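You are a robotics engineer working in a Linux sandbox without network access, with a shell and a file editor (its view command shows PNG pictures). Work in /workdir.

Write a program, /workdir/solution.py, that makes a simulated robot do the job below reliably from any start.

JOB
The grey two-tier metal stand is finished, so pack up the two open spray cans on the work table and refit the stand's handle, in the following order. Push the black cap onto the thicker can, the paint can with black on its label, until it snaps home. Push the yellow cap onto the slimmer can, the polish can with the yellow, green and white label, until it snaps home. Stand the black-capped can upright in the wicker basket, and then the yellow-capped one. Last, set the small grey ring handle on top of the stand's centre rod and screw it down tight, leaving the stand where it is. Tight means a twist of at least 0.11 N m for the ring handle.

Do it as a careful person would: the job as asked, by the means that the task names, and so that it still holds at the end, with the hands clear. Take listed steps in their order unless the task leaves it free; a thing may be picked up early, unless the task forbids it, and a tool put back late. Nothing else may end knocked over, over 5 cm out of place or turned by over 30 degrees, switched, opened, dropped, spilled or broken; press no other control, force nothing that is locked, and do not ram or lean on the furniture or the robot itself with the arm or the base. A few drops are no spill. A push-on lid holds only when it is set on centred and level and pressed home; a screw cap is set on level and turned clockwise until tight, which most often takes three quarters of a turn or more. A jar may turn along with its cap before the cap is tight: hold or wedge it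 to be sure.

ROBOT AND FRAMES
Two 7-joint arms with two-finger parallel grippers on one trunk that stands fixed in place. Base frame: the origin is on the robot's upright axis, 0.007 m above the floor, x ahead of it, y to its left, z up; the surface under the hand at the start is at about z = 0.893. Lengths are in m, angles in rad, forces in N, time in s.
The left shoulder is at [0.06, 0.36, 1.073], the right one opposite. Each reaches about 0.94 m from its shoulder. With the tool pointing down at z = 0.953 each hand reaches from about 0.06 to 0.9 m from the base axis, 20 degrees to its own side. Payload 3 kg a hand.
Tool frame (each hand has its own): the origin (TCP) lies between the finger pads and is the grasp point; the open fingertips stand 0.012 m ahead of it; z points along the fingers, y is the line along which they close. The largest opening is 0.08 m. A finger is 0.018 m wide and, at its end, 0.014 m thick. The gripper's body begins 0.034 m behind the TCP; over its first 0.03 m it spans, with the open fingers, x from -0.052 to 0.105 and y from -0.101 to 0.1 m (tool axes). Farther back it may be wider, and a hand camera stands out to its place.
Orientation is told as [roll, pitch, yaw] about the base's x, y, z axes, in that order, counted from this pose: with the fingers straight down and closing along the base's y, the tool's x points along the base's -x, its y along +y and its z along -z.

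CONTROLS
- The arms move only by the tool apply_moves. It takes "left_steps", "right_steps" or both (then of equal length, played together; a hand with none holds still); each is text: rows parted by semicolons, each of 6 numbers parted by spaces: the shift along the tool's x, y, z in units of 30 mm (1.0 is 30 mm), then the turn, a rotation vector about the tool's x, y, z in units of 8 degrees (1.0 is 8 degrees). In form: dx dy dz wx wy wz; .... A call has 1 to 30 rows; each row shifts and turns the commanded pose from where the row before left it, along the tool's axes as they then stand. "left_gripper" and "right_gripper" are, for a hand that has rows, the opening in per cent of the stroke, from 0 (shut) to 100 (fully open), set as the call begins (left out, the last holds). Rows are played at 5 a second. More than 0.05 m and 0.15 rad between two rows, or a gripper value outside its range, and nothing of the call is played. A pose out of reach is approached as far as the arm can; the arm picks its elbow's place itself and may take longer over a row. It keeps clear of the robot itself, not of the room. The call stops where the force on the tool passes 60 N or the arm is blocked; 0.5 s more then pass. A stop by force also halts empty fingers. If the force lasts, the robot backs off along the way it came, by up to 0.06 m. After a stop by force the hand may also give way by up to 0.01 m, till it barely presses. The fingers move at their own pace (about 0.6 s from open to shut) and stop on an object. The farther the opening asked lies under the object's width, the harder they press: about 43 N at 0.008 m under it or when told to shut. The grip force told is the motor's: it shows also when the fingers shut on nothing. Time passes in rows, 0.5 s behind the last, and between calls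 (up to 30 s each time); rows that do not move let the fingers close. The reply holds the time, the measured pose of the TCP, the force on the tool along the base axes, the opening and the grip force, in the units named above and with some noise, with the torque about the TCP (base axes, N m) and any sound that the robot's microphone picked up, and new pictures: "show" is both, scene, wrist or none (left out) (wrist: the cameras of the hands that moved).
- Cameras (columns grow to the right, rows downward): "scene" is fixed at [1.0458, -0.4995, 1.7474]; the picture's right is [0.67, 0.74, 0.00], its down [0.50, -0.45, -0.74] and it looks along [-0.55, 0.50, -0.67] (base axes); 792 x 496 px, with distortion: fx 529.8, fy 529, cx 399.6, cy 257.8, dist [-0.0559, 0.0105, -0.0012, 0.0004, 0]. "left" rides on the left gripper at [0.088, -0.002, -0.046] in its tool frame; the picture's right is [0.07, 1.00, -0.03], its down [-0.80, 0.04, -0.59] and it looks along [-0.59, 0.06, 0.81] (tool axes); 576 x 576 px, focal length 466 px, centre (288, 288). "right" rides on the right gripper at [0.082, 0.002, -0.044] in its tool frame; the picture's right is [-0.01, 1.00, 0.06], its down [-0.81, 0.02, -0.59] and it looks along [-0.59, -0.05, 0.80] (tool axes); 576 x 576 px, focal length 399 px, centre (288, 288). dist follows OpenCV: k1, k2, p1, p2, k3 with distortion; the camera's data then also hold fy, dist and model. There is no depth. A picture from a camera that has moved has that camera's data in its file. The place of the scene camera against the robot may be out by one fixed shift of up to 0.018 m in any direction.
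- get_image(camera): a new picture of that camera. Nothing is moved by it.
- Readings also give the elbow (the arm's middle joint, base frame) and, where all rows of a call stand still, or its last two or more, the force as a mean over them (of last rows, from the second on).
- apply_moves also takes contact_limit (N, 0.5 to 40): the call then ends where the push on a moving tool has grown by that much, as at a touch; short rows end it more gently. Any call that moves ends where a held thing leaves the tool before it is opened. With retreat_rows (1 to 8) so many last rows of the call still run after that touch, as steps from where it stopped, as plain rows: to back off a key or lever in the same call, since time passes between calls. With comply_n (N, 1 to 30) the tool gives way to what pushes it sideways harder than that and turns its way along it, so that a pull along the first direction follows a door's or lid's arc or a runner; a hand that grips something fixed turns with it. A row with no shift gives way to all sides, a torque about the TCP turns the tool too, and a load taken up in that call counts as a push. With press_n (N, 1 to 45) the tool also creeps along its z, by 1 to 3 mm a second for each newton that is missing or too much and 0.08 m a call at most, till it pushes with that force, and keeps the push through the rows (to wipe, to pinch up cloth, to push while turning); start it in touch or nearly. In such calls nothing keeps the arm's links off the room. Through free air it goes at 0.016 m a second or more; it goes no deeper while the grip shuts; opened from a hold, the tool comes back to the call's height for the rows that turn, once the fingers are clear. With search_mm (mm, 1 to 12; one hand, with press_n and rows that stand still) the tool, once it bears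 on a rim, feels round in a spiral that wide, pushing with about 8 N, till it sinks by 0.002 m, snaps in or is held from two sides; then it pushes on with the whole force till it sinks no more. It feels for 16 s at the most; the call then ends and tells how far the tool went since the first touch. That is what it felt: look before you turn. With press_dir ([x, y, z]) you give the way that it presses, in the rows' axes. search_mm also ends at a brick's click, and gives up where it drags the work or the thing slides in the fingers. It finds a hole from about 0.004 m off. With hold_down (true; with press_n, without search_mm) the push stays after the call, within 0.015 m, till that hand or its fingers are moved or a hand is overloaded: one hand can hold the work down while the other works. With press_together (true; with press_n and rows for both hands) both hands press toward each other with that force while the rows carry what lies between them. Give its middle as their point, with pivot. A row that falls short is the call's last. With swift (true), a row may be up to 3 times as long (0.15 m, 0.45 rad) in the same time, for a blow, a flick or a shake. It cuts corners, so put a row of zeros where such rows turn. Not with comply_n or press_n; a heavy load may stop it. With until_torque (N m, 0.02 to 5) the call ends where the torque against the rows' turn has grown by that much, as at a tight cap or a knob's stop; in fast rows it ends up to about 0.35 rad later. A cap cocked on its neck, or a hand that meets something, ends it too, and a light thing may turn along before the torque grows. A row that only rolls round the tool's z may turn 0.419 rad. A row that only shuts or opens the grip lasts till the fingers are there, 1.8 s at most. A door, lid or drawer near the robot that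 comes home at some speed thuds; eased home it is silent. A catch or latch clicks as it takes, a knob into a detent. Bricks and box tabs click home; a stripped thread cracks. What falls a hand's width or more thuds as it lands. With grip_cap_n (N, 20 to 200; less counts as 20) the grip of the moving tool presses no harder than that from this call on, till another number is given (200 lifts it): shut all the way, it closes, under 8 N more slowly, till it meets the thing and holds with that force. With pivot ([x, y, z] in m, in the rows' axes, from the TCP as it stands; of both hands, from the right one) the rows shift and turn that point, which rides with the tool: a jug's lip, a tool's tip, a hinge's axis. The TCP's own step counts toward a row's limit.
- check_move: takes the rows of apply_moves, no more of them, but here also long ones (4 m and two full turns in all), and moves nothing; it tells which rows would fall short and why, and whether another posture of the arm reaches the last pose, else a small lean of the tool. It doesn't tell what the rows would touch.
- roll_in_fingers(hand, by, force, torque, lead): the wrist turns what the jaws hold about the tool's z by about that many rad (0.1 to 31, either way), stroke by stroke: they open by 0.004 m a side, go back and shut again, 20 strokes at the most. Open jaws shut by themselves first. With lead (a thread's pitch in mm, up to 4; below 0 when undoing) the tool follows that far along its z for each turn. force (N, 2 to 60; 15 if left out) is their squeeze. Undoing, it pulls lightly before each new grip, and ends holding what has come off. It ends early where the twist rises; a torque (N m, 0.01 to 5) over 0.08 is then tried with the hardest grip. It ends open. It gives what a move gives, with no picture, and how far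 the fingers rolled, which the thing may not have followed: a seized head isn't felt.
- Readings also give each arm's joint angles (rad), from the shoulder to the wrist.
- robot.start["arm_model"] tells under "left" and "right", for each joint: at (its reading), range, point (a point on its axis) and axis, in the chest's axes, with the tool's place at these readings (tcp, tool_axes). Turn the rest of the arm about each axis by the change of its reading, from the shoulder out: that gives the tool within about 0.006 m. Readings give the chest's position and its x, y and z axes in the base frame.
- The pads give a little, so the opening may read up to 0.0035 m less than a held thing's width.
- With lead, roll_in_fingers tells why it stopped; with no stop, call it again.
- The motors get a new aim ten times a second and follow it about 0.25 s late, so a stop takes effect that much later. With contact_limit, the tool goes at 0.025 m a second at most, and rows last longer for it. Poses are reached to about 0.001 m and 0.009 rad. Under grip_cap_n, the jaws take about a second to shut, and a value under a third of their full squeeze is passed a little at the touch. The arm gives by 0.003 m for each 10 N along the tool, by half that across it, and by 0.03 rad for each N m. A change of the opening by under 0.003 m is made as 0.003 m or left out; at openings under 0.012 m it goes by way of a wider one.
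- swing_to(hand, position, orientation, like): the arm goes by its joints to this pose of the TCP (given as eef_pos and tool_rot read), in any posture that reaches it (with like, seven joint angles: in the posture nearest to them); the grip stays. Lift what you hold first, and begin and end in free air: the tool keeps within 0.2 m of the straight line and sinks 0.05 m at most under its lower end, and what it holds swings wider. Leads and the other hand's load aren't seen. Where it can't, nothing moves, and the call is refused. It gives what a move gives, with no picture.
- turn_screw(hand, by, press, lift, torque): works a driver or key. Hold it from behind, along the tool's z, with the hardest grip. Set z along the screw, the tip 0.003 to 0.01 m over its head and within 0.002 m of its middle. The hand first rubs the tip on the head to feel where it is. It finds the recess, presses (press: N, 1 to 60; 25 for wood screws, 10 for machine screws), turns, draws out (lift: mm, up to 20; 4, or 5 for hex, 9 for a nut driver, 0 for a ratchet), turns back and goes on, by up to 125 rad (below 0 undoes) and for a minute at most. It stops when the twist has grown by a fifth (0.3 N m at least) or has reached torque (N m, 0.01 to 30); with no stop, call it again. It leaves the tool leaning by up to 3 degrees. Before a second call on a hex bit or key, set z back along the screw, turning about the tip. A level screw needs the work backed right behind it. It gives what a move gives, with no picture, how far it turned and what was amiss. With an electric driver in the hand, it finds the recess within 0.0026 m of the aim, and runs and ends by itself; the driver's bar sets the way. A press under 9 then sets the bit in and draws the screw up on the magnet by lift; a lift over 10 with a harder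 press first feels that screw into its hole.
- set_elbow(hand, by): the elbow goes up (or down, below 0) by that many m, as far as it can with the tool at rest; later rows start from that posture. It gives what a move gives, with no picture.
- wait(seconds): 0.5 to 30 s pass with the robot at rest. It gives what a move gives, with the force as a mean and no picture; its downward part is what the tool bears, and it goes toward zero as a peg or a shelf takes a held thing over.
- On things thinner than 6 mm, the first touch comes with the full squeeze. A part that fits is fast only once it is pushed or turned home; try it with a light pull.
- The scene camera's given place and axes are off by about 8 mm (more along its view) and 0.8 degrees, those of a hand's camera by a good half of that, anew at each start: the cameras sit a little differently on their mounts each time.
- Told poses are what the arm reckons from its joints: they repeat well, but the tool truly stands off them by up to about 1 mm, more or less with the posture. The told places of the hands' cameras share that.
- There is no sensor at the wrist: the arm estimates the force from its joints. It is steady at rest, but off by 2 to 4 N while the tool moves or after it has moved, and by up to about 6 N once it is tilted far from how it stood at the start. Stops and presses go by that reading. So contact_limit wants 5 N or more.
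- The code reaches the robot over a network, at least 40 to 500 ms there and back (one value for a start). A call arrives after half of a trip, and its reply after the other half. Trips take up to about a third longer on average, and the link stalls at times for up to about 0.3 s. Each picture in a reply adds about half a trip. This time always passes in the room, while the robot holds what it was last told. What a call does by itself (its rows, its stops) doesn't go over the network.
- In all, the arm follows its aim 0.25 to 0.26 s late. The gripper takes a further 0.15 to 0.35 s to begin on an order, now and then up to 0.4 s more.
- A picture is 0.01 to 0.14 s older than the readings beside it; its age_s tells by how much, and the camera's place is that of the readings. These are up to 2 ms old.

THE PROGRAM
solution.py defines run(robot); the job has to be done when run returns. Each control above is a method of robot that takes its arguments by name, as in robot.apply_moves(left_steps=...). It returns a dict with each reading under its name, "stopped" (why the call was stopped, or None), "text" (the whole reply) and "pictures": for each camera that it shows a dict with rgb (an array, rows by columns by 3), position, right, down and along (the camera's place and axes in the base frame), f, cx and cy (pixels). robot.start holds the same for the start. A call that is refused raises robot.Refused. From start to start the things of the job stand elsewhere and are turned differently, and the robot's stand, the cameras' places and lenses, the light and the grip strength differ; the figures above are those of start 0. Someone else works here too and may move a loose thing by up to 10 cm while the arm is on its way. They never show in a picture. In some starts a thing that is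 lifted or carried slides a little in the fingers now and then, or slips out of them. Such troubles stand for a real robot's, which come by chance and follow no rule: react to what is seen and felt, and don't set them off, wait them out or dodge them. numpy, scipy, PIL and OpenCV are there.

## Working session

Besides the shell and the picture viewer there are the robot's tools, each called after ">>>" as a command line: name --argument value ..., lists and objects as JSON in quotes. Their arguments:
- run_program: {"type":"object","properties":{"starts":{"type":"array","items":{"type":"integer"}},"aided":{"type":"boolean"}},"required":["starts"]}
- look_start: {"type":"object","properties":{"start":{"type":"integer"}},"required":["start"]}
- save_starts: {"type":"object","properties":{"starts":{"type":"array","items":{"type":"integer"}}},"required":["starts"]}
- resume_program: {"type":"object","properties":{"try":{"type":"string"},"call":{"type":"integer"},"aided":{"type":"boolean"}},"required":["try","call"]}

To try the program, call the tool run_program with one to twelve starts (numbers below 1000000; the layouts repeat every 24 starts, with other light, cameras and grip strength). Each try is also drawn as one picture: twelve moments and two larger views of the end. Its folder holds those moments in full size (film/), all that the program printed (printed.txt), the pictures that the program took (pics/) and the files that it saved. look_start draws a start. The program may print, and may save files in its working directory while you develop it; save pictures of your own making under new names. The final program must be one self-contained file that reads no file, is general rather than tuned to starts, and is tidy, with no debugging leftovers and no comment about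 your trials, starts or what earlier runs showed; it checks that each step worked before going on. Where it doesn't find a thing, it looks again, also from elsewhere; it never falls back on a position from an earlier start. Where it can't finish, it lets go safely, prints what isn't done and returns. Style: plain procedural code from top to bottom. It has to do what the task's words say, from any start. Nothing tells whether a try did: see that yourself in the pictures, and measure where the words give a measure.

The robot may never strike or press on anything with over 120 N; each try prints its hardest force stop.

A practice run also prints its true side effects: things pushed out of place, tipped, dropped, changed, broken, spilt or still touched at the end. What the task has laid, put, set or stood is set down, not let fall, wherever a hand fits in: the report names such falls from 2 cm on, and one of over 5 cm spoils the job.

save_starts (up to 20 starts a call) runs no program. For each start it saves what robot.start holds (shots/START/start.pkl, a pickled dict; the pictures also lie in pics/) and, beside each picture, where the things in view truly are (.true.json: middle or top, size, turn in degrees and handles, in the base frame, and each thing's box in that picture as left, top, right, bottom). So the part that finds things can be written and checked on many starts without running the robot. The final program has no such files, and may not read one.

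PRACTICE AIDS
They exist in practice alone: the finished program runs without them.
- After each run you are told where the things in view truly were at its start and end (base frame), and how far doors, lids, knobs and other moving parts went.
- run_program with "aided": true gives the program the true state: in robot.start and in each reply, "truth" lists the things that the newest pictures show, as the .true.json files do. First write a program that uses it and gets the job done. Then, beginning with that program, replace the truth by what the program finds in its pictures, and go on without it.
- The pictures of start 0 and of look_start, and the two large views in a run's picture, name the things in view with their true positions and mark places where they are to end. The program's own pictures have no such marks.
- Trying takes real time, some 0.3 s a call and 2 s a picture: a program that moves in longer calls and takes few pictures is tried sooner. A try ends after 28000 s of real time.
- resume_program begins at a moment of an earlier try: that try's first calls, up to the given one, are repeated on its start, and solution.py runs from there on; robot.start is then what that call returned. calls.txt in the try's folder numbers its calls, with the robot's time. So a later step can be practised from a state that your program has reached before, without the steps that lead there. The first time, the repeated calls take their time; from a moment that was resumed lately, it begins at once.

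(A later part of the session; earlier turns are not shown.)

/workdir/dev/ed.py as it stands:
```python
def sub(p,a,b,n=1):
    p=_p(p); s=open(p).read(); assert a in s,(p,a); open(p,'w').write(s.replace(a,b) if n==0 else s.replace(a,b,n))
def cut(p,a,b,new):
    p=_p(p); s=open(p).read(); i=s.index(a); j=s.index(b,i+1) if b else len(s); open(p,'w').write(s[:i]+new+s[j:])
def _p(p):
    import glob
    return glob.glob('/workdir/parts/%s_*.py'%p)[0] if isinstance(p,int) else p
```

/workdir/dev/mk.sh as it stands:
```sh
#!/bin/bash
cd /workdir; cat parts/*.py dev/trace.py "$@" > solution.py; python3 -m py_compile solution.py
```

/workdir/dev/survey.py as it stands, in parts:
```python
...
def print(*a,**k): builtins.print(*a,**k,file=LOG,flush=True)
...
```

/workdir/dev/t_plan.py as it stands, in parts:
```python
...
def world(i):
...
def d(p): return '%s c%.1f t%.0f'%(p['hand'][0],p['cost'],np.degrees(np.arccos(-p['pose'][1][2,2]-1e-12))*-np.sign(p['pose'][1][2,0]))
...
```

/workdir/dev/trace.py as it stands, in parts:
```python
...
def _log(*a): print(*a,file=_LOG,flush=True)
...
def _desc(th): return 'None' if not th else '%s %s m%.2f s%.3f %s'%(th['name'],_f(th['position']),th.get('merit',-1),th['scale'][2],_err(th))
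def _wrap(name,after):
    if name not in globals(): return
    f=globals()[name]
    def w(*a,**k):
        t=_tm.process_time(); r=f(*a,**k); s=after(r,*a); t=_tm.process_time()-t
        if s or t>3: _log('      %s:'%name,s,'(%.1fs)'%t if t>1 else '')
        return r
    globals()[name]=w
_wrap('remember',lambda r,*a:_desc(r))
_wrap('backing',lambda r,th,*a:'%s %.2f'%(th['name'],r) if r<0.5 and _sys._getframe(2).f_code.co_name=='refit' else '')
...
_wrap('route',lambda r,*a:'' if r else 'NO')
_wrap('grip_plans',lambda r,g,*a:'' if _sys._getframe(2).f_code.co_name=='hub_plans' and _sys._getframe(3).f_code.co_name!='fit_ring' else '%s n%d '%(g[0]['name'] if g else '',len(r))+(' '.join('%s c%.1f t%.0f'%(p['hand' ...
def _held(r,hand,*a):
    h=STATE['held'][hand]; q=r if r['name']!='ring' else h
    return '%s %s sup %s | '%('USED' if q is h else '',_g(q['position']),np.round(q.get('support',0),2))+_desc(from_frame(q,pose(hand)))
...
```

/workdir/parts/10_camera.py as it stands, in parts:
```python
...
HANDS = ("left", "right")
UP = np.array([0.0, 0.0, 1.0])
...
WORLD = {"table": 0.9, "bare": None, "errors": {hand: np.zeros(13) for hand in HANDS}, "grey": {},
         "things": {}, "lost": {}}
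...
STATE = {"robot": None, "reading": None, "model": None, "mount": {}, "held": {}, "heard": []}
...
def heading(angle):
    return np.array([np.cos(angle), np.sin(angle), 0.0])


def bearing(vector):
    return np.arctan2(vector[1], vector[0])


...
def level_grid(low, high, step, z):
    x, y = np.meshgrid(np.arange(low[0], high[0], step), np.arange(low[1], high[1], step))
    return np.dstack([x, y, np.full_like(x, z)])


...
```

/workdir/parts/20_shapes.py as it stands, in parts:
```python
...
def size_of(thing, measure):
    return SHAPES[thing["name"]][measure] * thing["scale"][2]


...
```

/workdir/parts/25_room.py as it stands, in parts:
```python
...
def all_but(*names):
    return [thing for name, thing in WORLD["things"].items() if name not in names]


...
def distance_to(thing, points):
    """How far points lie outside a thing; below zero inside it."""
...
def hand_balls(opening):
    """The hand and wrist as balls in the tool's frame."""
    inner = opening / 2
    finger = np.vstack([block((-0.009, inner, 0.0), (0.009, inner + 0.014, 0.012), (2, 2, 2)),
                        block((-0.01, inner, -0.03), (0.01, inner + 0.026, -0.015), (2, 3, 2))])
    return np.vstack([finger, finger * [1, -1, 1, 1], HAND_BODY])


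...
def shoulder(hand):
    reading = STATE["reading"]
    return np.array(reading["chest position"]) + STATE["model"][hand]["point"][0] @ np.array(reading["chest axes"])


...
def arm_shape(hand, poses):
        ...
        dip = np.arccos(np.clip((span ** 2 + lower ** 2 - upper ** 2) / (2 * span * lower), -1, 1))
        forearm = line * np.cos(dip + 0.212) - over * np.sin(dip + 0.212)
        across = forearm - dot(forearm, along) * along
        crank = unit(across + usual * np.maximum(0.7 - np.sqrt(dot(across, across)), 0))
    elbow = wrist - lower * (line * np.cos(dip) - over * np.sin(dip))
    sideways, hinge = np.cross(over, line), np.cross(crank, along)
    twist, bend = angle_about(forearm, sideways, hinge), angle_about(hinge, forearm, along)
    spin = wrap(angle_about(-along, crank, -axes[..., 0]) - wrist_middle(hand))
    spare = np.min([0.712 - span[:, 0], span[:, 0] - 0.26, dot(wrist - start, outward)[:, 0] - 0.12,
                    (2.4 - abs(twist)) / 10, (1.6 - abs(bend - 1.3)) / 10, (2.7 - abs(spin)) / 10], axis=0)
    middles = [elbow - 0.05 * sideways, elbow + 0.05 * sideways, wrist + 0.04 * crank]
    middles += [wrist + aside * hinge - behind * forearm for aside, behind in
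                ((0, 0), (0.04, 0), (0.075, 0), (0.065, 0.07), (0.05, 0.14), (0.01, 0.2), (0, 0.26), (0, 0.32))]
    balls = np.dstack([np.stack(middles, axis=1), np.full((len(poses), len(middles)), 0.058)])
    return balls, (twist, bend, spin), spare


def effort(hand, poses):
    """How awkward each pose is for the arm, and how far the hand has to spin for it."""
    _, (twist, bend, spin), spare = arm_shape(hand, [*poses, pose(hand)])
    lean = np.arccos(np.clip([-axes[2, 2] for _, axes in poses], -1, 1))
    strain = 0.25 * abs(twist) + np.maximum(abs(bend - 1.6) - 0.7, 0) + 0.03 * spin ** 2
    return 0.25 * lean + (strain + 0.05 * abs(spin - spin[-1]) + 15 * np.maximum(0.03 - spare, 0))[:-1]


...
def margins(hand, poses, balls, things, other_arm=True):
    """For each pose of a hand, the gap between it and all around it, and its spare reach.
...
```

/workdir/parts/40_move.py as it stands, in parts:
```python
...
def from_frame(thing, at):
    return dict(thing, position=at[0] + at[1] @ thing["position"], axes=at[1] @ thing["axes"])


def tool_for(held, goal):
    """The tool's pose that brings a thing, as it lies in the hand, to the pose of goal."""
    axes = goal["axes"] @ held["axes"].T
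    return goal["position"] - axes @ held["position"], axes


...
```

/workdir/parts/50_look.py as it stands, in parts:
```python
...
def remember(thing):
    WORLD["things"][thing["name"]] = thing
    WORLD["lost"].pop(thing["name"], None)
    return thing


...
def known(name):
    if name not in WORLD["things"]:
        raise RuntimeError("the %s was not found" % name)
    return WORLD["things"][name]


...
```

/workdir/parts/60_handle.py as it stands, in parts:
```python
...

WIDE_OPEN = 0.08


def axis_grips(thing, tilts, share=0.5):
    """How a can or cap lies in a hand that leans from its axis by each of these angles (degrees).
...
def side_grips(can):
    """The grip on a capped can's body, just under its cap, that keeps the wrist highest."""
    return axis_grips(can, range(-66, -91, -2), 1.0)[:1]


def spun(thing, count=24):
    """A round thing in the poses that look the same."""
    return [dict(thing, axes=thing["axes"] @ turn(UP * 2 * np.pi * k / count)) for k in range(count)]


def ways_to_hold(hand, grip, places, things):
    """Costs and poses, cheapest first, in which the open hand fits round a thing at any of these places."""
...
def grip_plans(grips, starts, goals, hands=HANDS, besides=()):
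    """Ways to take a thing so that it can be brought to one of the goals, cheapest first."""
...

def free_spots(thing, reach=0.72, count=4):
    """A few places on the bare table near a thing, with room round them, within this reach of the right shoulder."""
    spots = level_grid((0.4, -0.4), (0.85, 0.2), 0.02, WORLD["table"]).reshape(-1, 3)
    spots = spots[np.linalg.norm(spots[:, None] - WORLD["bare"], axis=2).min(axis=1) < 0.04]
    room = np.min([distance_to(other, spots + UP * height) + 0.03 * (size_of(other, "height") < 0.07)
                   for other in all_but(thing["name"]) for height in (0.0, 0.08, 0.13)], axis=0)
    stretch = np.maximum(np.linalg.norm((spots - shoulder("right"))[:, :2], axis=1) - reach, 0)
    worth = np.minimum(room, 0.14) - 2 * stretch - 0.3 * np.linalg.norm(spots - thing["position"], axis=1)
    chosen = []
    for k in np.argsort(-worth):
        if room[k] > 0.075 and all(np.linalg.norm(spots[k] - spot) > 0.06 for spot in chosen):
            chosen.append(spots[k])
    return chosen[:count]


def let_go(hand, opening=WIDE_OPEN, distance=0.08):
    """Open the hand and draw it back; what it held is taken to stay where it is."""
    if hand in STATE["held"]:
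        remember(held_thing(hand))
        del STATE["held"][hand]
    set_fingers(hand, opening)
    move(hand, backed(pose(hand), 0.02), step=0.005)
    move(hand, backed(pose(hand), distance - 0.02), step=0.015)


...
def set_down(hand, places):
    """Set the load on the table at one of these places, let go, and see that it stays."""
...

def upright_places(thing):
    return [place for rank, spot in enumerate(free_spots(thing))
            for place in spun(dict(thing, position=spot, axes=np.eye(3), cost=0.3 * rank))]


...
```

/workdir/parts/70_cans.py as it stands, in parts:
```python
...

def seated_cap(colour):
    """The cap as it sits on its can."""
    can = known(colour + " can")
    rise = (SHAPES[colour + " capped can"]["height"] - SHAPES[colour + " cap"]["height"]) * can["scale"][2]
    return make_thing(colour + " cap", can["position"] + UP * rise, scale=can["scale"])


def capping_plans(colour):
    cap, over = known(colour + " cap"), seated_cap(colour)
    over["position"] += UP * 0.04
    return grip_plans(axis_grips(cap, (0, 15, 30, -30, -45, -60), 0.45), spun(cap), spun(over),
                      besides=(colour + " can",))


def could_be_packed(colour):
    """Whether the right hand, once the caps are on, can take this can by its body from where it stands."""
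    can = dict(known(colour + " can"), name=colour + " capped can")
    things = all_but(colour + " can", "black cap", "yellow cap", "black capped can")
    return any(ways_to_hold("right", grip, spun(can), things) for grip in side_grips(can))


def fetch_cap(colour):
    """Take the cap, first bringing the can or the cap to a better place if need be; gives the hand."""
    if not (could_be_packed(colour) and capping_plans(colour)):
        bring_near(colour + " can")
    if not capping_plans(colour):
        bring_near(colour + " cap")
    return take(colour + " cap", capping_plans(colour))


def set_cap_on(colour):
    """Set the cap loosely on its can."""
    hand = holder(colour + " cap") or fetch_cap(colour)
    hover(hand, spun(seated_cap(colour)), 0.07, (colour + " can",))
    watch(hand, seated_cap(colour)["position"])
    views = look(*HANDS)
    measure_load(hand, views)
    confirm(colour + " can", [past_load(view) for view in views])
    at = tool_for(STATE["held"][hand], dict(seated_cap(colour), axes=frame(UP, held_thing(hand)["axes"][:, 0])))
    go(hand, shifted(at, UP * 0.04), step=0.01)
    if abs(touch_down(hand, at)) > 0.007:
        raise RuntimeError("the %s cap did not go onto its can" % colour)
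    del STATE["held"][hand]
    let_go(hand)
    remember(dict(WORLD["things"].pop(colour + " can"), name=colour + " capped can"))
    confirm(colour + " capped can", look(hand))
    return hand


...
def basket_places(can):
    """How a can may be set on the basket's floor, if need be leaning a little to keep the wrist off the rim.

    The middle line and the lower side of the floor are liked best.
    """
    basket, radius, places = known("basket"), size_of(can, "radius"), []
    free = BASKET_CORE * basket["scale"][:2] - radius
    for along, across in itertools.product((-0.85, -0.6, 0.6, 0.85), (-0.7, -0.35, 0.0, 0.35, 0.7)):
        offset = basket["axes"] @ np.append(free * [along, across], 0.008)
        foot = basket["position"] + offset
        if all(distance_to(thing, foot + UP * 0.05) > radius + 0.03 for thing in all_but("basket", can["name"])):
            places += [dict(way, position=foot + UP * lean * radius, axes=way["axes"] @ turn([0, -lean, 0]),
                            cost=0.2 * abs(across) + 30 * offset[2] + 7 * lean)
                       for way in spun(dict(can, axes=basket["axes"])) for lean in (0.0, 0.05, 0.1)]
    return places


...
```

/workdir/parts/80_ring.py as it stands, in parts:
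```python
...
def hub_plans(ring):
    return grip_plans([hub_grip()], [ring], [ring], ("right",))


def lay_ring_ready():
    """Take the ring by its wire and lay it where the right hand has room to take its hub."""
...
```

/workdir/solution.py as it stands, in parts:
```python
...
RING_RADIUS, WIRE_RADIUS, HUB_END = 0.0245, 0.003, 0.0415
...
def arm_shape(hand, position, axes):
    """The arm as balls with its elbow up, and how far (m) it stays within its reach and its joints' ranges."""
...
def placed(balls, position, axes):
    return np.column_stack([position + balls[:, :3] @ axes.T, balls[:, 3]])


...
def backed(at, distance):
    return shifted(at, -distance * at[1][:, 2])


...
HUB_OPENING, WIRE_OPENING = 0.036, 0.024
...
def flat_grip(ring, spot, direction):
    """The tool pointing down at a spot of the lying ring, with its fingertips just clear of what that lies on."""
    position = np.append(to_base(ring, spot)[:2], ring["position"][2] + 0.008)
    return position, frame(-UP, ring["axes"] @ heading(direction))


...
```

```bash
cd /workdir/dev && python3 - <<'EOF'
from ed import *
sub(60,'def spun(thing, count=24)','def spun(thing, count=36)')
cut(60,'def free_spots','def let_go','''def free_spots(thing, reach=0.72, count=6):
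    """Places on the bare table near a thing and within this reach of the right shoulder, best first.

    They have room round them and, if it can be, lie off the right arm's way to the other cans.
    """
    spots = level_grid((0.4, -0.4), (0.85, 0.2), 0.02, WORLD["table"]).reshape(-1, 3)
    spots = spots[np.linalg.norm(spots[:, None] - WORLD["bare"], axis=2).min(axis=1) < 0.04]
    room, in_the_way = np.full(len(spots), 0.14), np.zeros(len(spots))
    for other in all_but(thing["name"]):
        for height in (0.0, 0.08, 0.13):
            room = np.minimum(room, distance_to(other, spots + UP * height) + 0.03 * (size_of(other, "height") < 0.07))
        if "can" in other["name"]:
            wrist = other["position"] + 0.2 * heading(bearing(shoulder("right") - other["position"]))
            in_the_way += np.maximum(0.16 - np.linalg.norm(spots - wrist, axis=1), 0)
    stretch = np.maximum(np.linalg.norm((spots - shoulder("right"))[:, :2], axis=1) - reach, 0)
    chosen = []
    for k in np.argsort(2 * stretch + in_the_way + 0.3 * np.linalg.norm(spots - thing["position"], axis=1) - room):
        if room[k] > 0.075 and all(np.linalg.norm(spots[k] - spot) > 0.07 for spot in chosen):
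            chosen.append(spots[k])
    return chosen[:count]


''')
cut(60,'def upright_places',None,'''def upright_places(thing, spots):
    return [place for rank, spot in enumerate(spots)
            for place in spun(dict(thing, position=spot, axes=np.eye(3), cost=0.3 * rank))]


def helpful_move(name, planner):
    """Plans to stand a can or cap on a free spot where it leaves the planner a way; each names its "places"."""
    thing, spots = known(name), []
    for spot in free_spots(thing):
        remember(dict(thing, position=spot, axes=np.eye(3)))
        if len(spots) < 3 and planner():
            spots.append(spot)
    remember(thing)
    places = upright_places(thing, spots)
    grips = axis_grips(thing, (-90, -82, -75, -60, -45, -30, 0, 30, 45, 60), 0.72 if "can" in name else 0.5)
    return [dict(plan, places=places) for plan in grip_plans(grips, spun(thing), places)]


def make_room(planner, names):
    """The planner's plans. If it has none, one of the named things is first moved, or two if one won't do."""
    plans, names = planner(), [name for name in names if name in WORLD["things"]]
    if plans or not names:
        return plans
    moves = next(filter(None, (helpful_move(name, planner) for name in names)), None)
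    moves = moves or make_room(lambda: helpful_move(names[0], planner), names[1:])
    if moves:
        set_down(take(moves[0]["grip"]["name"], moves), moves[0]["places"])
    return planner()


''')
cut(70,'def could_be_packed','def set_cap_on','''def could_be_packed(colour):
    """Whether the right hand, once the caps are on, can take this can by its body from where it stands."""
    can = dict(known(colour + " can"), name=colour + " capped can")
    things = all_but(colour + " can", "black cap", "yellow cap", "black capped can")
    return any(cost < 1.7 for grip in side_grips(can) for cost, _ in ways_to_hold("right", grip, spun(can), things))


def fetch_cap(colour):
    """Take the cap, first bringing its can or something in the way to a better place if need be; gives the hand."""
    loose = sorted(LOOSE, key=lambda name: name != colour + " can")
    plans = make_room(lambda: capping_plans(colour) if could_be_packed(colour) else [], loose)
    return take(colour + " cap", plans or make_room(lambda: capping_plans(colour), loose))


''')
sub(70,'def seated_cap','''LOOSE = ("black can", "yellow can", "black capped can", "yellow capped can", "black cap", "yellow cap")


def seated_cap''')
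sub(70,'spun(dict(can, axes=basket["axes"]))','spun(dict(can, axes=basket["axes"]), 24)')
sub('/workdir/dev/trace.py',"_wrap('remember',lambda r,*a:_desc(r))","_wrap('remember',lambda r,*a:'' if _sys._getframe(2).f_code.co_name=='helpful_move' else _desc(r))")
cut('/workdir/dev/trace.py',"_wrap('grip_plans'",'def _held','''_take=take
def take(name,plans):
    _log('      take',name,*['%s c%.1f t%.0f'%(p['hand'][0],p['cost'],np.degrees(np.arccos(-p['pose'][1][2,2]-1e-12))*-np.sign(p['pose'][1][2,0])) for p in plans[:2]])
    return _take(name,plans)
''')
EOF
cat > t_pack.py <<'EOF'
from t_plan import *
def first(p): return d(p[0]) if p else 'NONE'
S=[]
def ftake(name,plans):
    S.append('%s:%s'%(name[0]+name[-3:],first(plans))); 
    if not plans: raise RuntimeError
    STATE['held'][plans[0]['hand']]=plans[0]['grip']; del WORLD['things'][name]; return plans[0]['hand']
def fset(h,pl):
    g=STATE['held'].pop(h); th=remember(from_frame(g,ways_to_hold(h,g,pl,all_but())[0][1])); S.append('->'+str(np.round(th['position'][:2],2)))
data.take=ftake; data.set_down=fset
def seq():
    TH=WORLD['things']
    for c in('black','yellow'):
        STATE['held'].pop(fetch_cap(c)); remember(dict(TH.pop(c+' can'),name=c+' capped can'))
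    for c in('black','yellow'):
        can=TH[c+' capped can']; g=side_grips(can)[0]
        w=ways_to_hold('right',g,basket_places(can),all_but(can['name']))
        picks=ways_to_hold('right',g,spun(can),all_but(can['name']))
        S.append('| pick '+('%.1f'%(picks[0][0]) if picks else '--')+' put %.1f'%w[0][0])
        remember(from_frame(g,w[0][1]))
    S.append('| hub '+first(hub_plans(TH['ring'])))
    if not any(plan["cost"] < 2.0 for plan in hub_plans(known("ring"))): lay_ring_ready()
if __name__=='__main__':
  for i in eval(sys.argv[1]):
    T=world(i); S.clear(); t=time.time()
    try: seq()
    except RuntimeError: pass
    print('%2d'%i,*S,'%.1fs'%(time.time()-t),flush=True)
EOF
python3 t_pack.py STARTS
```

```text
 0 bcan:r c0.8 t30 ->[0.68 0.  ] bcap:r c0.5 t-0 ycap:l c0.4 t-0 | pick 0.9 put 1.2 | pick 0.8 put 0.9 | hub NONE ring:r c0.4 t-0 ->[0.52 0.14] 2.7s
 1 bcan:l c1.8 t45 ->[ 0.74 -0.12] bcap:r c0.7 t15 ycap:l c0.6 t15 | pick 0.8 put 1.4 | pick 0.8 put 2.2 | hub r c0.1 t0 1.7s
 2 bcan:r c0.9 t30 ->[ 0.78 -0.28] bcap:r c0.5 t15 ycap:r c1.4 t-45 | pick 0.8 put 0.9 | pick 0.8 put 1.4 | hub NONE ring:r c0.4 t0 ->[0.54 0.12] 2.3s
 3 bcap:r c2.6 t-60 ycap:r c0.7 t-30 | pick 1.4 put 1.5 | pick 0.8 put 1.1 | hub r c1.0 t0 0.9s
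 4 bcan:r c1.1 t30 ->[ 0.72 -0.08] bcap:r c0.8 t-0 ycap:l c0.7 t-30 | pick 0.8 put 1.6 | pick 1.2 put 1.4 | hub r c0.2 t0 2.0s
 5 bcap:l c0.2 t-0 ycap:l c1.6 t-45 | pick 0.8 put 1.0 | pick 0.9 put 1.5 | hub NONE ring:r c0.5 t-0 ->[0.54 0.12] 1.2s
 6 bcap:r c1.2 t-45 ycap:l c0.3 t-0 | pick 1.0 put 1.9 | pick 0.8 put 1.4 | hub NONE ring:r c0.6 t-0 ->[0.48 0.12] 1.2s
 7 bcap:r c2.0 t-60 ycap:l c0.4 t-0 | pick 1.2 put 1.6 | pick 0.7 put 1.2 | hub r c0.5 t0 1.0s
 8 bcap:r c0.5 t15 ycap:l c1.4 t-45 | pick 0.8 put 1.0 | pick 1.0 put 1.6 | hub r c0.1 t0 0.9s
 9 bcap:r c0.5 t15 ycap:r c1.7 t-45 | pick 0.8 put 1.1 | pick 1.0 put 2.0 | hub NONE ring:NONE 1.1s
10 bcan:r c1.5 t-45 ->[ 0.46 -0.06] bcap:l c0.4 t-0 ycap:NONE 130.3s
11 bcap:r c0.5 t-0 ycan:l c2.4 t-60 ->[0.48 0.04] ycap:l c0.4 t-0 | pick 0.7 put 1.0 | pick 0.6 put 1.5 | hub r c0.2 t0 1.7s
36 bcap:r c0.8 t-30 ycap:l c0.5 t-0 | pick 0.9 put 1.4 | pick 0.7 put 1.6 | hub NONE ring:r c0.8 t-0 ->[0.46 0.12] 1.3s
37 bcap:l c1.7 t-45 ycap:l c0.4 t-0 | pick 1.6 put 1.5 | pick 0.8 put 1.8 | hub r c0.2 t0 0.8s
38 bcap:r c2.7 t-60 ycap:l c0.9 t-30 | pick 1.4 put 1.4 | pick 0.8 put 1.6 | hub r c0.4 t0 0.7s
39 bcap:l c0.2 t-0 ycap:r c1.6 t-45 | pick 0.7 put 1.9 | pick 0.8 put 1.4 | hub NONE ring:r c1.7 t-0 ->[0.54 0.06] 1.2s
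40 bcan:r c1.0 t-30 ->[ 0.72 -0.1 ] bcap:r c0.3 t-0 ycap:r c1.1 t-30 | pick 0.8 put 2.3 | pick 0.8 put 1.7 | hub NONE ring:r c0.5 t0 ->[0.58 0.06] 2.3s
41 bcap:r c1.0 t15 bcan:r c1.7 t-82 ->[0.66 0.04] ycap:r c2.0 t-45 | pick 0.9 put 1.8 | pick 0.9 put 1.4 | hub r c0.2 t0 2.5s
42 bcap:l c0.2 t-0 ycap:r c1.4 t-45 | pick 0.7 put 1.0 | pick 0.9 put 1.3 | hub NONE ring:r c1.0 t-0 ->[0.46 0.08] 1.2s
43 bcap:r c1.1 t-30 ycap:r c0.1 t-0 | pick 1.4 put 1.5 | pick 0.7 put 1.3 | hub NONE ring:r c0.8 t0 ->[0.48 0.14] 1.3s
44 bcap:r c0.9 t-30 ycap:r c0.2 t-0 | pick 0.8 put 1.1 | pick 0.7 put 1.0 | hub r c0.6 t0 0.9s
45 bcap:r c1.0 t-30 ycap:r c0.5 t15 | pick 1.2 put 1.3 | pick 0.7 put 1.2 | hub NONE ring:r c0.8 t-0 ->[0.5  0.04] 1.3s
46 bcan:r c0.1 t-0 ->[ 0.44 -0.04] bcap:l c0.5 t-0 ycap:r c0.5 t15 | pick 0.6 put 1.6 | pick 0.7 put 1.3 | hub r c2.5 t0 ring:r c0.6 t0 ->[0.5 0.1] 2.6s
47 bcap:r c0.7 t-30 ycap:l c0.4 t-0 | pick 1.0 put 1.1 | pick 0.7 put 1.4 | hub r c0.9 t0 0.8s
```

```bash
cd /workdir/dev && cat > t_dbg.py <<'EOF'
from t_plan import *
import matplotlib; matplotlib.use('Agg')
EOF
python3 t_dbg.py 2>&1 | tail -1; cat > t_dbg.py <<'EOF'
from t_plan import *
def plot(extra=()):
    g=level_grid((0.2,-0.8),(1.2,0.7),0.003,WORLD['table']); im=np.full(g.shape,255,np.uint8)
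    for t in WORLD['things'].values():
        for h in (0.005,0.08,0.12): im[distance_to(t,g+UP*h)<0]=(0,200,220) if 'yellow' in t['name'] else (0,0,0) if 'black' in t['name'] else (150,150,150)
    px=lambda p:(int((p[0]-0.2)/0.003),int((p[1]+0.8)/0.003))
    for p in WORLD['bare']: cv2.circle(im,px(p),1,(0,160,0),-1)
    for p in extra: cv2.circle(im,px(p),4,(0,0,255),-1)
    return np.ascontiguousarray(im[::-1])
if __name__=='__main__':
  ims=[]
  for i in (10,9):
    T=world(i); TH=WORLD['things']
    print(i,{n:np.round(t['position'][:2],2).tolist() for n,t in TH.items()},np.degrees(bearing(TH['ring']['axes'][:,0])))
    if i==10:
      TH['black can']['position'][:2]=(0.46,-0.06)
      del TH['black cap']; remember(dict(TH.pop('black can'),name='black capped can'))
      th=TH['yellow can']; ims.append(plot(free_spots(th)))
      for g in axis_grips(th,(-90, -82, -75,-68, -60, -45, -30, 0, 30, 45, 60),0.72):
       for h in HANDS:
        P=[tool_for(g,q) for q in spun(th,36)]; gp,sp=margins(h,P,hand_balls(0.08),all_but(th['name']),False)
        ok=[(round(np.degrees(bearing(p[1][:,2]))),round(a*1e3),round(b*1e3)) for p,a,b in zip(P,gp,sp) if a>0 and b>-0.01]
        if ok: print(h,round(np.degrees(np.arccos(-P[0][1][2,2]))),ok)
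    else: ims.append(plot(free_spots(TH['ring'],0.68)))
  for i in (0,46): world(i); ims.append(plot(free_spots(WORLD['things']['black can'])))
  cv2.imwrite('/workdir/tmp/a.png',np.hstack(ims))
EOF
python3 t_dbg.py
```

```text
ModuleNotFoundError: No module named 'matplotlib'
10 {'basket': [0.68, -0.32], 'stand': [0.7, 0.31], 'tin': [0.95, 0.18], 'yellow can': [0.94, -0.03], 'black can': [0.96, -0.26], 'yellow cap': [0.64, 0.05], 'black cap': [0.6, -0.1], 'ring': [0.52, 0.2]} -151.825391501725
right 90 [(-10, 22, -4)]
right 82 [(-10, 27, -4), (0, 22, -1), (10, 10, -5), (40, 23, -1), (50, 17, -3)]
right 75 [(-10, 24, -5), (0, 42, 0), (10, 33, 0), (20, 38, -2), (50, 33, -4)]
right 68 [(-10, 19, -9), (0, 36, -2), (10, 38, 1), (20, 36, 1), (30, 40, -9), (50, 48, -7)]
right 60 [(0, 28, -9), (10, 33, -4), (20, 37, -3), (30, 46, -4)]
right 60 [(0, 28, -9), (10, 33, -4), (20, 37, -3), (30, 46, -4), (40, 55, -8)]
9 {'basket': [0.7, -0.49], 'stand': [0.47, 0.39], 'tin': [0.89, 0.26], 'yellow can': [0.88, -0.02], 'black can': [0.72, -0.05], 'yellow cap': [0.5, 0.12], 'black cap': [0.53, -0.07], 'ring': [0.48, 0.22]} -143.7883635017307
```

View /workdir/tmp/a.png

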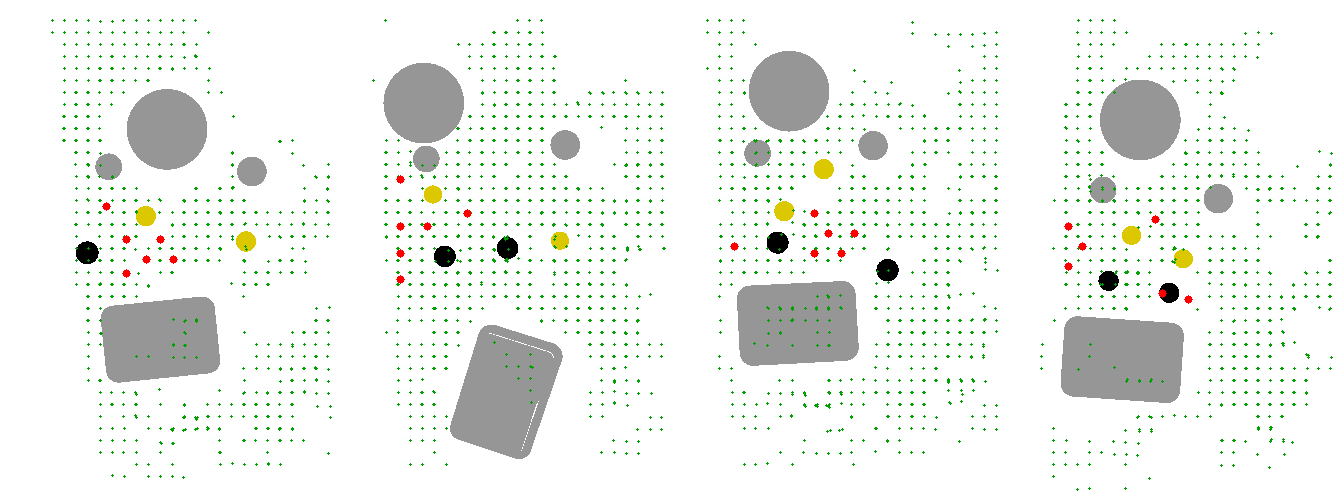

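```bash
cd /workdir/dev && python3 - <<'EOF'
from ed import *
sub(25,'0.712 - span','0.718 - span')
sub(25,'15 * np.maximum(0.03 - spare, 0)','15 * np.maximum(0.035 - spare, 0)')
sub(60,'''    spots = level_grid((0.4, -0.4), (0.85, 0.2), 0.02, WORLD["table"]).reshape(-1, 3)
''','''    nearest = np.percentile(WORLD["bare"][:, 0], 3) + 0.05
    spots = level_grid((nearest, -0.4), (0.85, 0.2), 0.02, WORLD["table"]).reshape(-1, 3)
''')
cut(60,'def helpful_move',None,'''def any_grips(thing):
    return axis_grips(thing, (-90, -82, -75, -68, -60, -45, -30, 0, 30, 45, 60), 0.72 if "can" in thing["name"] else 0.5)


def ways_to_move(name):
    thing = known(name)
    return grip_plans(any_grips(thing), spun(thing), spun(thing))


def helpful_move(names, planner):
    """Plans to stand one of these things on a free spot that leaves the planner a way; each has its "places"."""
    for thing in [WORLD["things"][name] for name in names if name in WORLD["things"]]:
        spots = []
        for spot in free_spots(thing):
            remember(dict(thing, position=spot, axes=np.eye(3)))
            if len(spots) < 3 and planner():
                spots.append(spot)
        remember(thing)
        places = upright_places(thing, spots)
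        plans = grip_plans(any_grips(thing), spun(thing), places) if places else []
        if plans:
            return [dict(plan, places=places) for plan in plans]
    return []


def make_room(planner, name):
    """The planner's plans for a step with the named thing; if it has none, that or another is moved first."""
    neighbours = [other for other in LOOSE if other != name]
    for _ in range(2):
        plans = planner()
        moves = [] if plans else helpful_move([name] + neighbours, planner)
        if not plans and not moves and not ways_to_move(name):
            moves = helpful_move(neighbours, lambda: ways_to_move(name))
        if not moves:
            return plans
        set_down(take(moves[0]["grip"]["name"], moves), moves[0]["places"])
    return planner()


''')
sub(60,'WIDE_OPEN = 0.08\n','''WIDE_OPEN = 0.08
LOOSE = ("black can", "yellow can", "black capped can", "yellow capped can", "black cap", "yellow cap")
''')
cut(70,'LOOSE','def seated_cap','')
cut(70,'    loose = sorted','def set_cap_on','''    plans = make_room(lambda: capping_plans(colour) if could_be_packed(colour) else [], colour + " can")
    return take(colour + " cap", plans or make_room(lambda: capping_plans(colour), colour + " can"))


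''')
sub(70,'cost < 1.7','cost < 1.8')
EOF
python3 t_pack.py '[0,4,9,10,11,38,41,46]'
```

```text
 0 bcan:r c0.8 t30 ->[0.69 0.  ] bcap:r c0.5 t-0 ycap:l c0.4 t-0 | pick 0.9 put 1.2 | pick 0.8 put 0.9 | hub NONE ring:r c0.5 t-0 ->[0.49 0.16] 2.8s
 4 bcan:r c1.1 t30 ->[ 0.72 -0.08] bcap:r c0.8 t-0 ycap:l c0.7 t-30 | pick 0.8 put 1.6 | pick 1.1 put 1.4 | hub r c0.2 t0 2.1s
 9 bcap:r c0.5 t15 ycap:r c1.7 t-45 | pick 0.8 put 1.1 | pick 1.0 put 2.0 | hub NONE ring:NONE 1.1s
10 bcan:r c1.5 t-45 ->[ 0.48 -0.02] bcap:r c0.5 t-30 ycan:r c2.4 t-60 ->[ 0.72 -0.08] ycap:r c0.7 t15 | pick 0.7 put 1.7 | pick 0.7 put 1.1 | hub r c0.1 t0 2.9s
11 bcap:r c0.5 t-0 ycan:l c2.4 t-60 ->[0.48 0.04] ycap:l c0.4 t-0 | pick 0.7 put 1.0 | pick 0.6 put 1.5 | hub r c0.2 t0 1.8s
38 bcap:r c2.6 t-60 ycap:l c0.8 t-30 | pick 1.4 put 1.4 | pick 0.8 put 1.6 | hub r c0.4 t0 0.9s
41 bcap:r c1.0 t15 ycap:r c2.7 t-45 | pick 0.9 put 1.8 | pick 0.9 put 1.4 | hub r c0.2 t0 0.9s
46 bcan:r c0.1 t-0 ->[ 0.44 -0.02] bcap:l c0.3 t-0 ycap:r c0.5 t15 | pick 0.6 put 1.6 | pick 0.7 put 1.3 | hub r c2.6 t0 ring:r c0.6 t0 ->[0.5 0.1] 3.0s
```

```bash
cd /workdir && rm -rf runs/00* runs/010* runs/011* runs/015* runs/016* runs/017* runs/018* runs/020* runs/021* runs/022*; dev/mk.sh; python3 -m pyflakes solution.py 2>&1 | head; cd dev; cat > t_dbg2.py <<'EOF'
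from t_plan import *
T=world(9); TH=WORLD['things']
for n in LOOSE: TH.pop(n,None)
ring=TH['ring']
for angle in np.arange(45,316,15):
  for side in(-1,1):
    g=flat_grip(RING_RADIUS*heading(np.radians(angle)),np.radians(angle)+side*np.pi/2,WIRE_OPENING,0.007)
    for h in HANDS:
        at=tool_for(g,ring); P=[at,backed(at,0.04),backed(at,0.08)]
        gp,sp=margins(h,P,hand_balls(WIRE_OPENING),all_but('ring'),False)
        bl=np.hstack([placed(hand_balls(0.024),P),arm_shape(h,P)[0]])[gp.argmin()]; dd=distance_to(TH['stand'],bl[:,:3])-bl[:,3]; k=dd.argmin()
        if gp.min()>-0.015: print(angle,side,h,gp*1e3,sp.min()*1e3,np.round(1e3*(bl[k,:3]-P[gp.argmin()][0])@at[1]))
EOF
python3 t_dbg2.py
```

```text
python3.13: No module named pyflakes
105 -1 right [-12.1725 -12.1725  19.7964] 79.99370648592208 [-16.  93. -85.]
105 1 right [-12.1725 -12.1725  19.7964] 36.65163454523599 [ 16. -93. -85.]
120 -1 right [ 4.52    4.52   25.2788] 73.77858660458824 [-16.  93. -85.]
135 -1 right [-3.9861 -3.6081 26.354 ] 67.94065421842855 [-40.  -0. -55.]
150 -1 right [-12.9204 -12.1025  24.0723] 62.864442012182444 [-40.  -0. -55.]
```

>>> run_program --starts '[47,44,38,6]' --aided true

```text
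start 47: the program ran to its end; ended at 496 s after 209 calls; force stops 0; side effects: none; picture: runs/024_start47/film.png
truly, at the start (base frame, m): spray can middle [0.833, -0.074, 0.997], turned 140.0 degrees; furniture polish can middle [0.624, 0.134, 1.002], turned 23.0 degrees; wicker basket top [0.672, -0.492, 0.93], turned 77.0 degrees; two-tier stand middle [0.563, 0.419, 1.055], turned 97.0 degrees; white paint lid middle [0.808, 0.234, 1.002], turned 85.0 degrees
truly, at the end (base frame, m): spray can middle [0.648, -0.371, 1.009], turned -97.0 degrees; furniture polish can middle [0.651, -0.546, 1.035], turned 136.0 degrees; wicker basket top [0.664, -0.505, 0.932], turned 74.0 degrees; two-tier stand middle [0.564, 0.421, 1.055], turned 89.0 degrees; ring handle middle [0.564, 0.421, 1.24], turned 57.0 degrees; lid middle [0.654, -0.535, 1.126], turned -163.0 degrees; lid middle [0.651, -0.361, 1.095], turned 37.0 degrees

start 44: the program ran to its end; ended at 73 s after 17 calls; force stops 0; side effects: none; picture: runs/024_start44/film.png
truly, at the start (base frame, m): spray can middle [0.795, -0.013, 0.983], turned 10.0 degrees; furniture polish can middle [0.642, -0.128, 0.995], turned 53.0 degrees; wicker basket top [0.583, -0.333, 0.899], turned -176.0 degrees; two-tier stand middle [0.588, 0.379, 1.041], turned -3.0 degrees
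truly, at the end (base frame, m): spray can middle [0.795, -0.013, 0.983], turned 10.0 degrees; furniture polish can middle [0.642, -0.128, 0.995], turned 53.0 degrees; wicker basket top [0.583, -0.333, 0.899], turned -176.0 degrees; two-tier stand middle [0.588, 0.379, 1.041], turned -3.0 degrees; lid middle [0.537, -0.126, 0.917], turned 113.0 degrees; lid middle [0.548, 0.084, 0.919], turned 120.0 degrees; wicker basket middle [0.583, -0.333, 0.953], turned -176.0 degrees; ring handle middle [0.445, 0.187, 0.897], turned 68.0 degrees; white paint lid middle [0.877, 0.167, 0.987], turned 136.0 degrees; white paint tin middle [0.877, 0.167, 0.938], turned 136.0 degrees
the black cap slipped out of the fingers

start 38: the program ran to its end; ended at 145 s after 66 calls; force stops 0; side effects: polish aerosol/cap is still touched; picture: runs/024_start38/film.png
truly, at the start (base frame, m): spray can middle [0.972, -0.248, 0.986], turned -48.0 degrees; furniture polish can middle [0.809, 0.014, 0.997], turned 105.0 degrees; wicker basket top [0.62, -0.65, 0.924], turned 86.0 degrees; two-tier stand middle [0.643, 0.297, 1.047], turned -5.0 degrees
truly, at the end (base frame, m): spray can middle [0.979, -0.255, 0.986], turned -50.0 degrees; furniture polish can middle [0.809, 0.014, 0.997], turned 105.0 degrees; wicker basket top [0.62, -0.65, 0.924], turned 86.0 degrees; two-tier stand middle [0.643, 0.297, 1.047], turned -5.0 degrees; lid middle [0.599, 0.006, 0.939], turned 105.0 degrees; ring handle middle [0.512, 0.097, 0.903], turned 96.0 degrees; white paint tin middle [0.938, 0.016, 0.944], turned 80.0 degrees; white paint lid middle [0.938, 0.016, 0.993], turned 80.0 degrees
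the left hand finds no free way

start 6: the program ran to its end; ended at 412 s after 192 calls; force stops 0; side effects: stand/cap is still touched; picture: runs/024_start6/film.png
truly, at the start (base frame, m): spray can middle [0.875, -0.064, 1.001], turned 116.0 degrees; furniture polish can middle [0.658, 0.17, 1.01], turned 60.0 degrees; wicker basket top [0.609, -0.327, 0.913], turned -174.0 degrees; two-tier stand middle [0.445, 0.38, 1.055], turned 168.0 degrees; wicker basket middle [0.609, -0.327, 0.971], turned -174.0 degrees; plastic scraper middle [0.63, -0.571, 0.918], turned 104.0 degrees; lid middle [0.529, -0.112, 0.933], turned 91.0 degrees
truly, at the end (base frame, m): spray can middle [0.531, -0.367, 1.009], turned -5.0 degrees; furniture polish can middle [0.675, -0.353, 1.018], turned -160.0 degrees; wicker basket top [0.609, -0.327, 0.913], turned -174.0 degrees; two-tier stand middle [0.445, 0.38, 1.055], turned 168.0 degrees; ring handle middle [0.451, 0.389, 1.237], turned 60.0 degrees
the ring missed the rod
```

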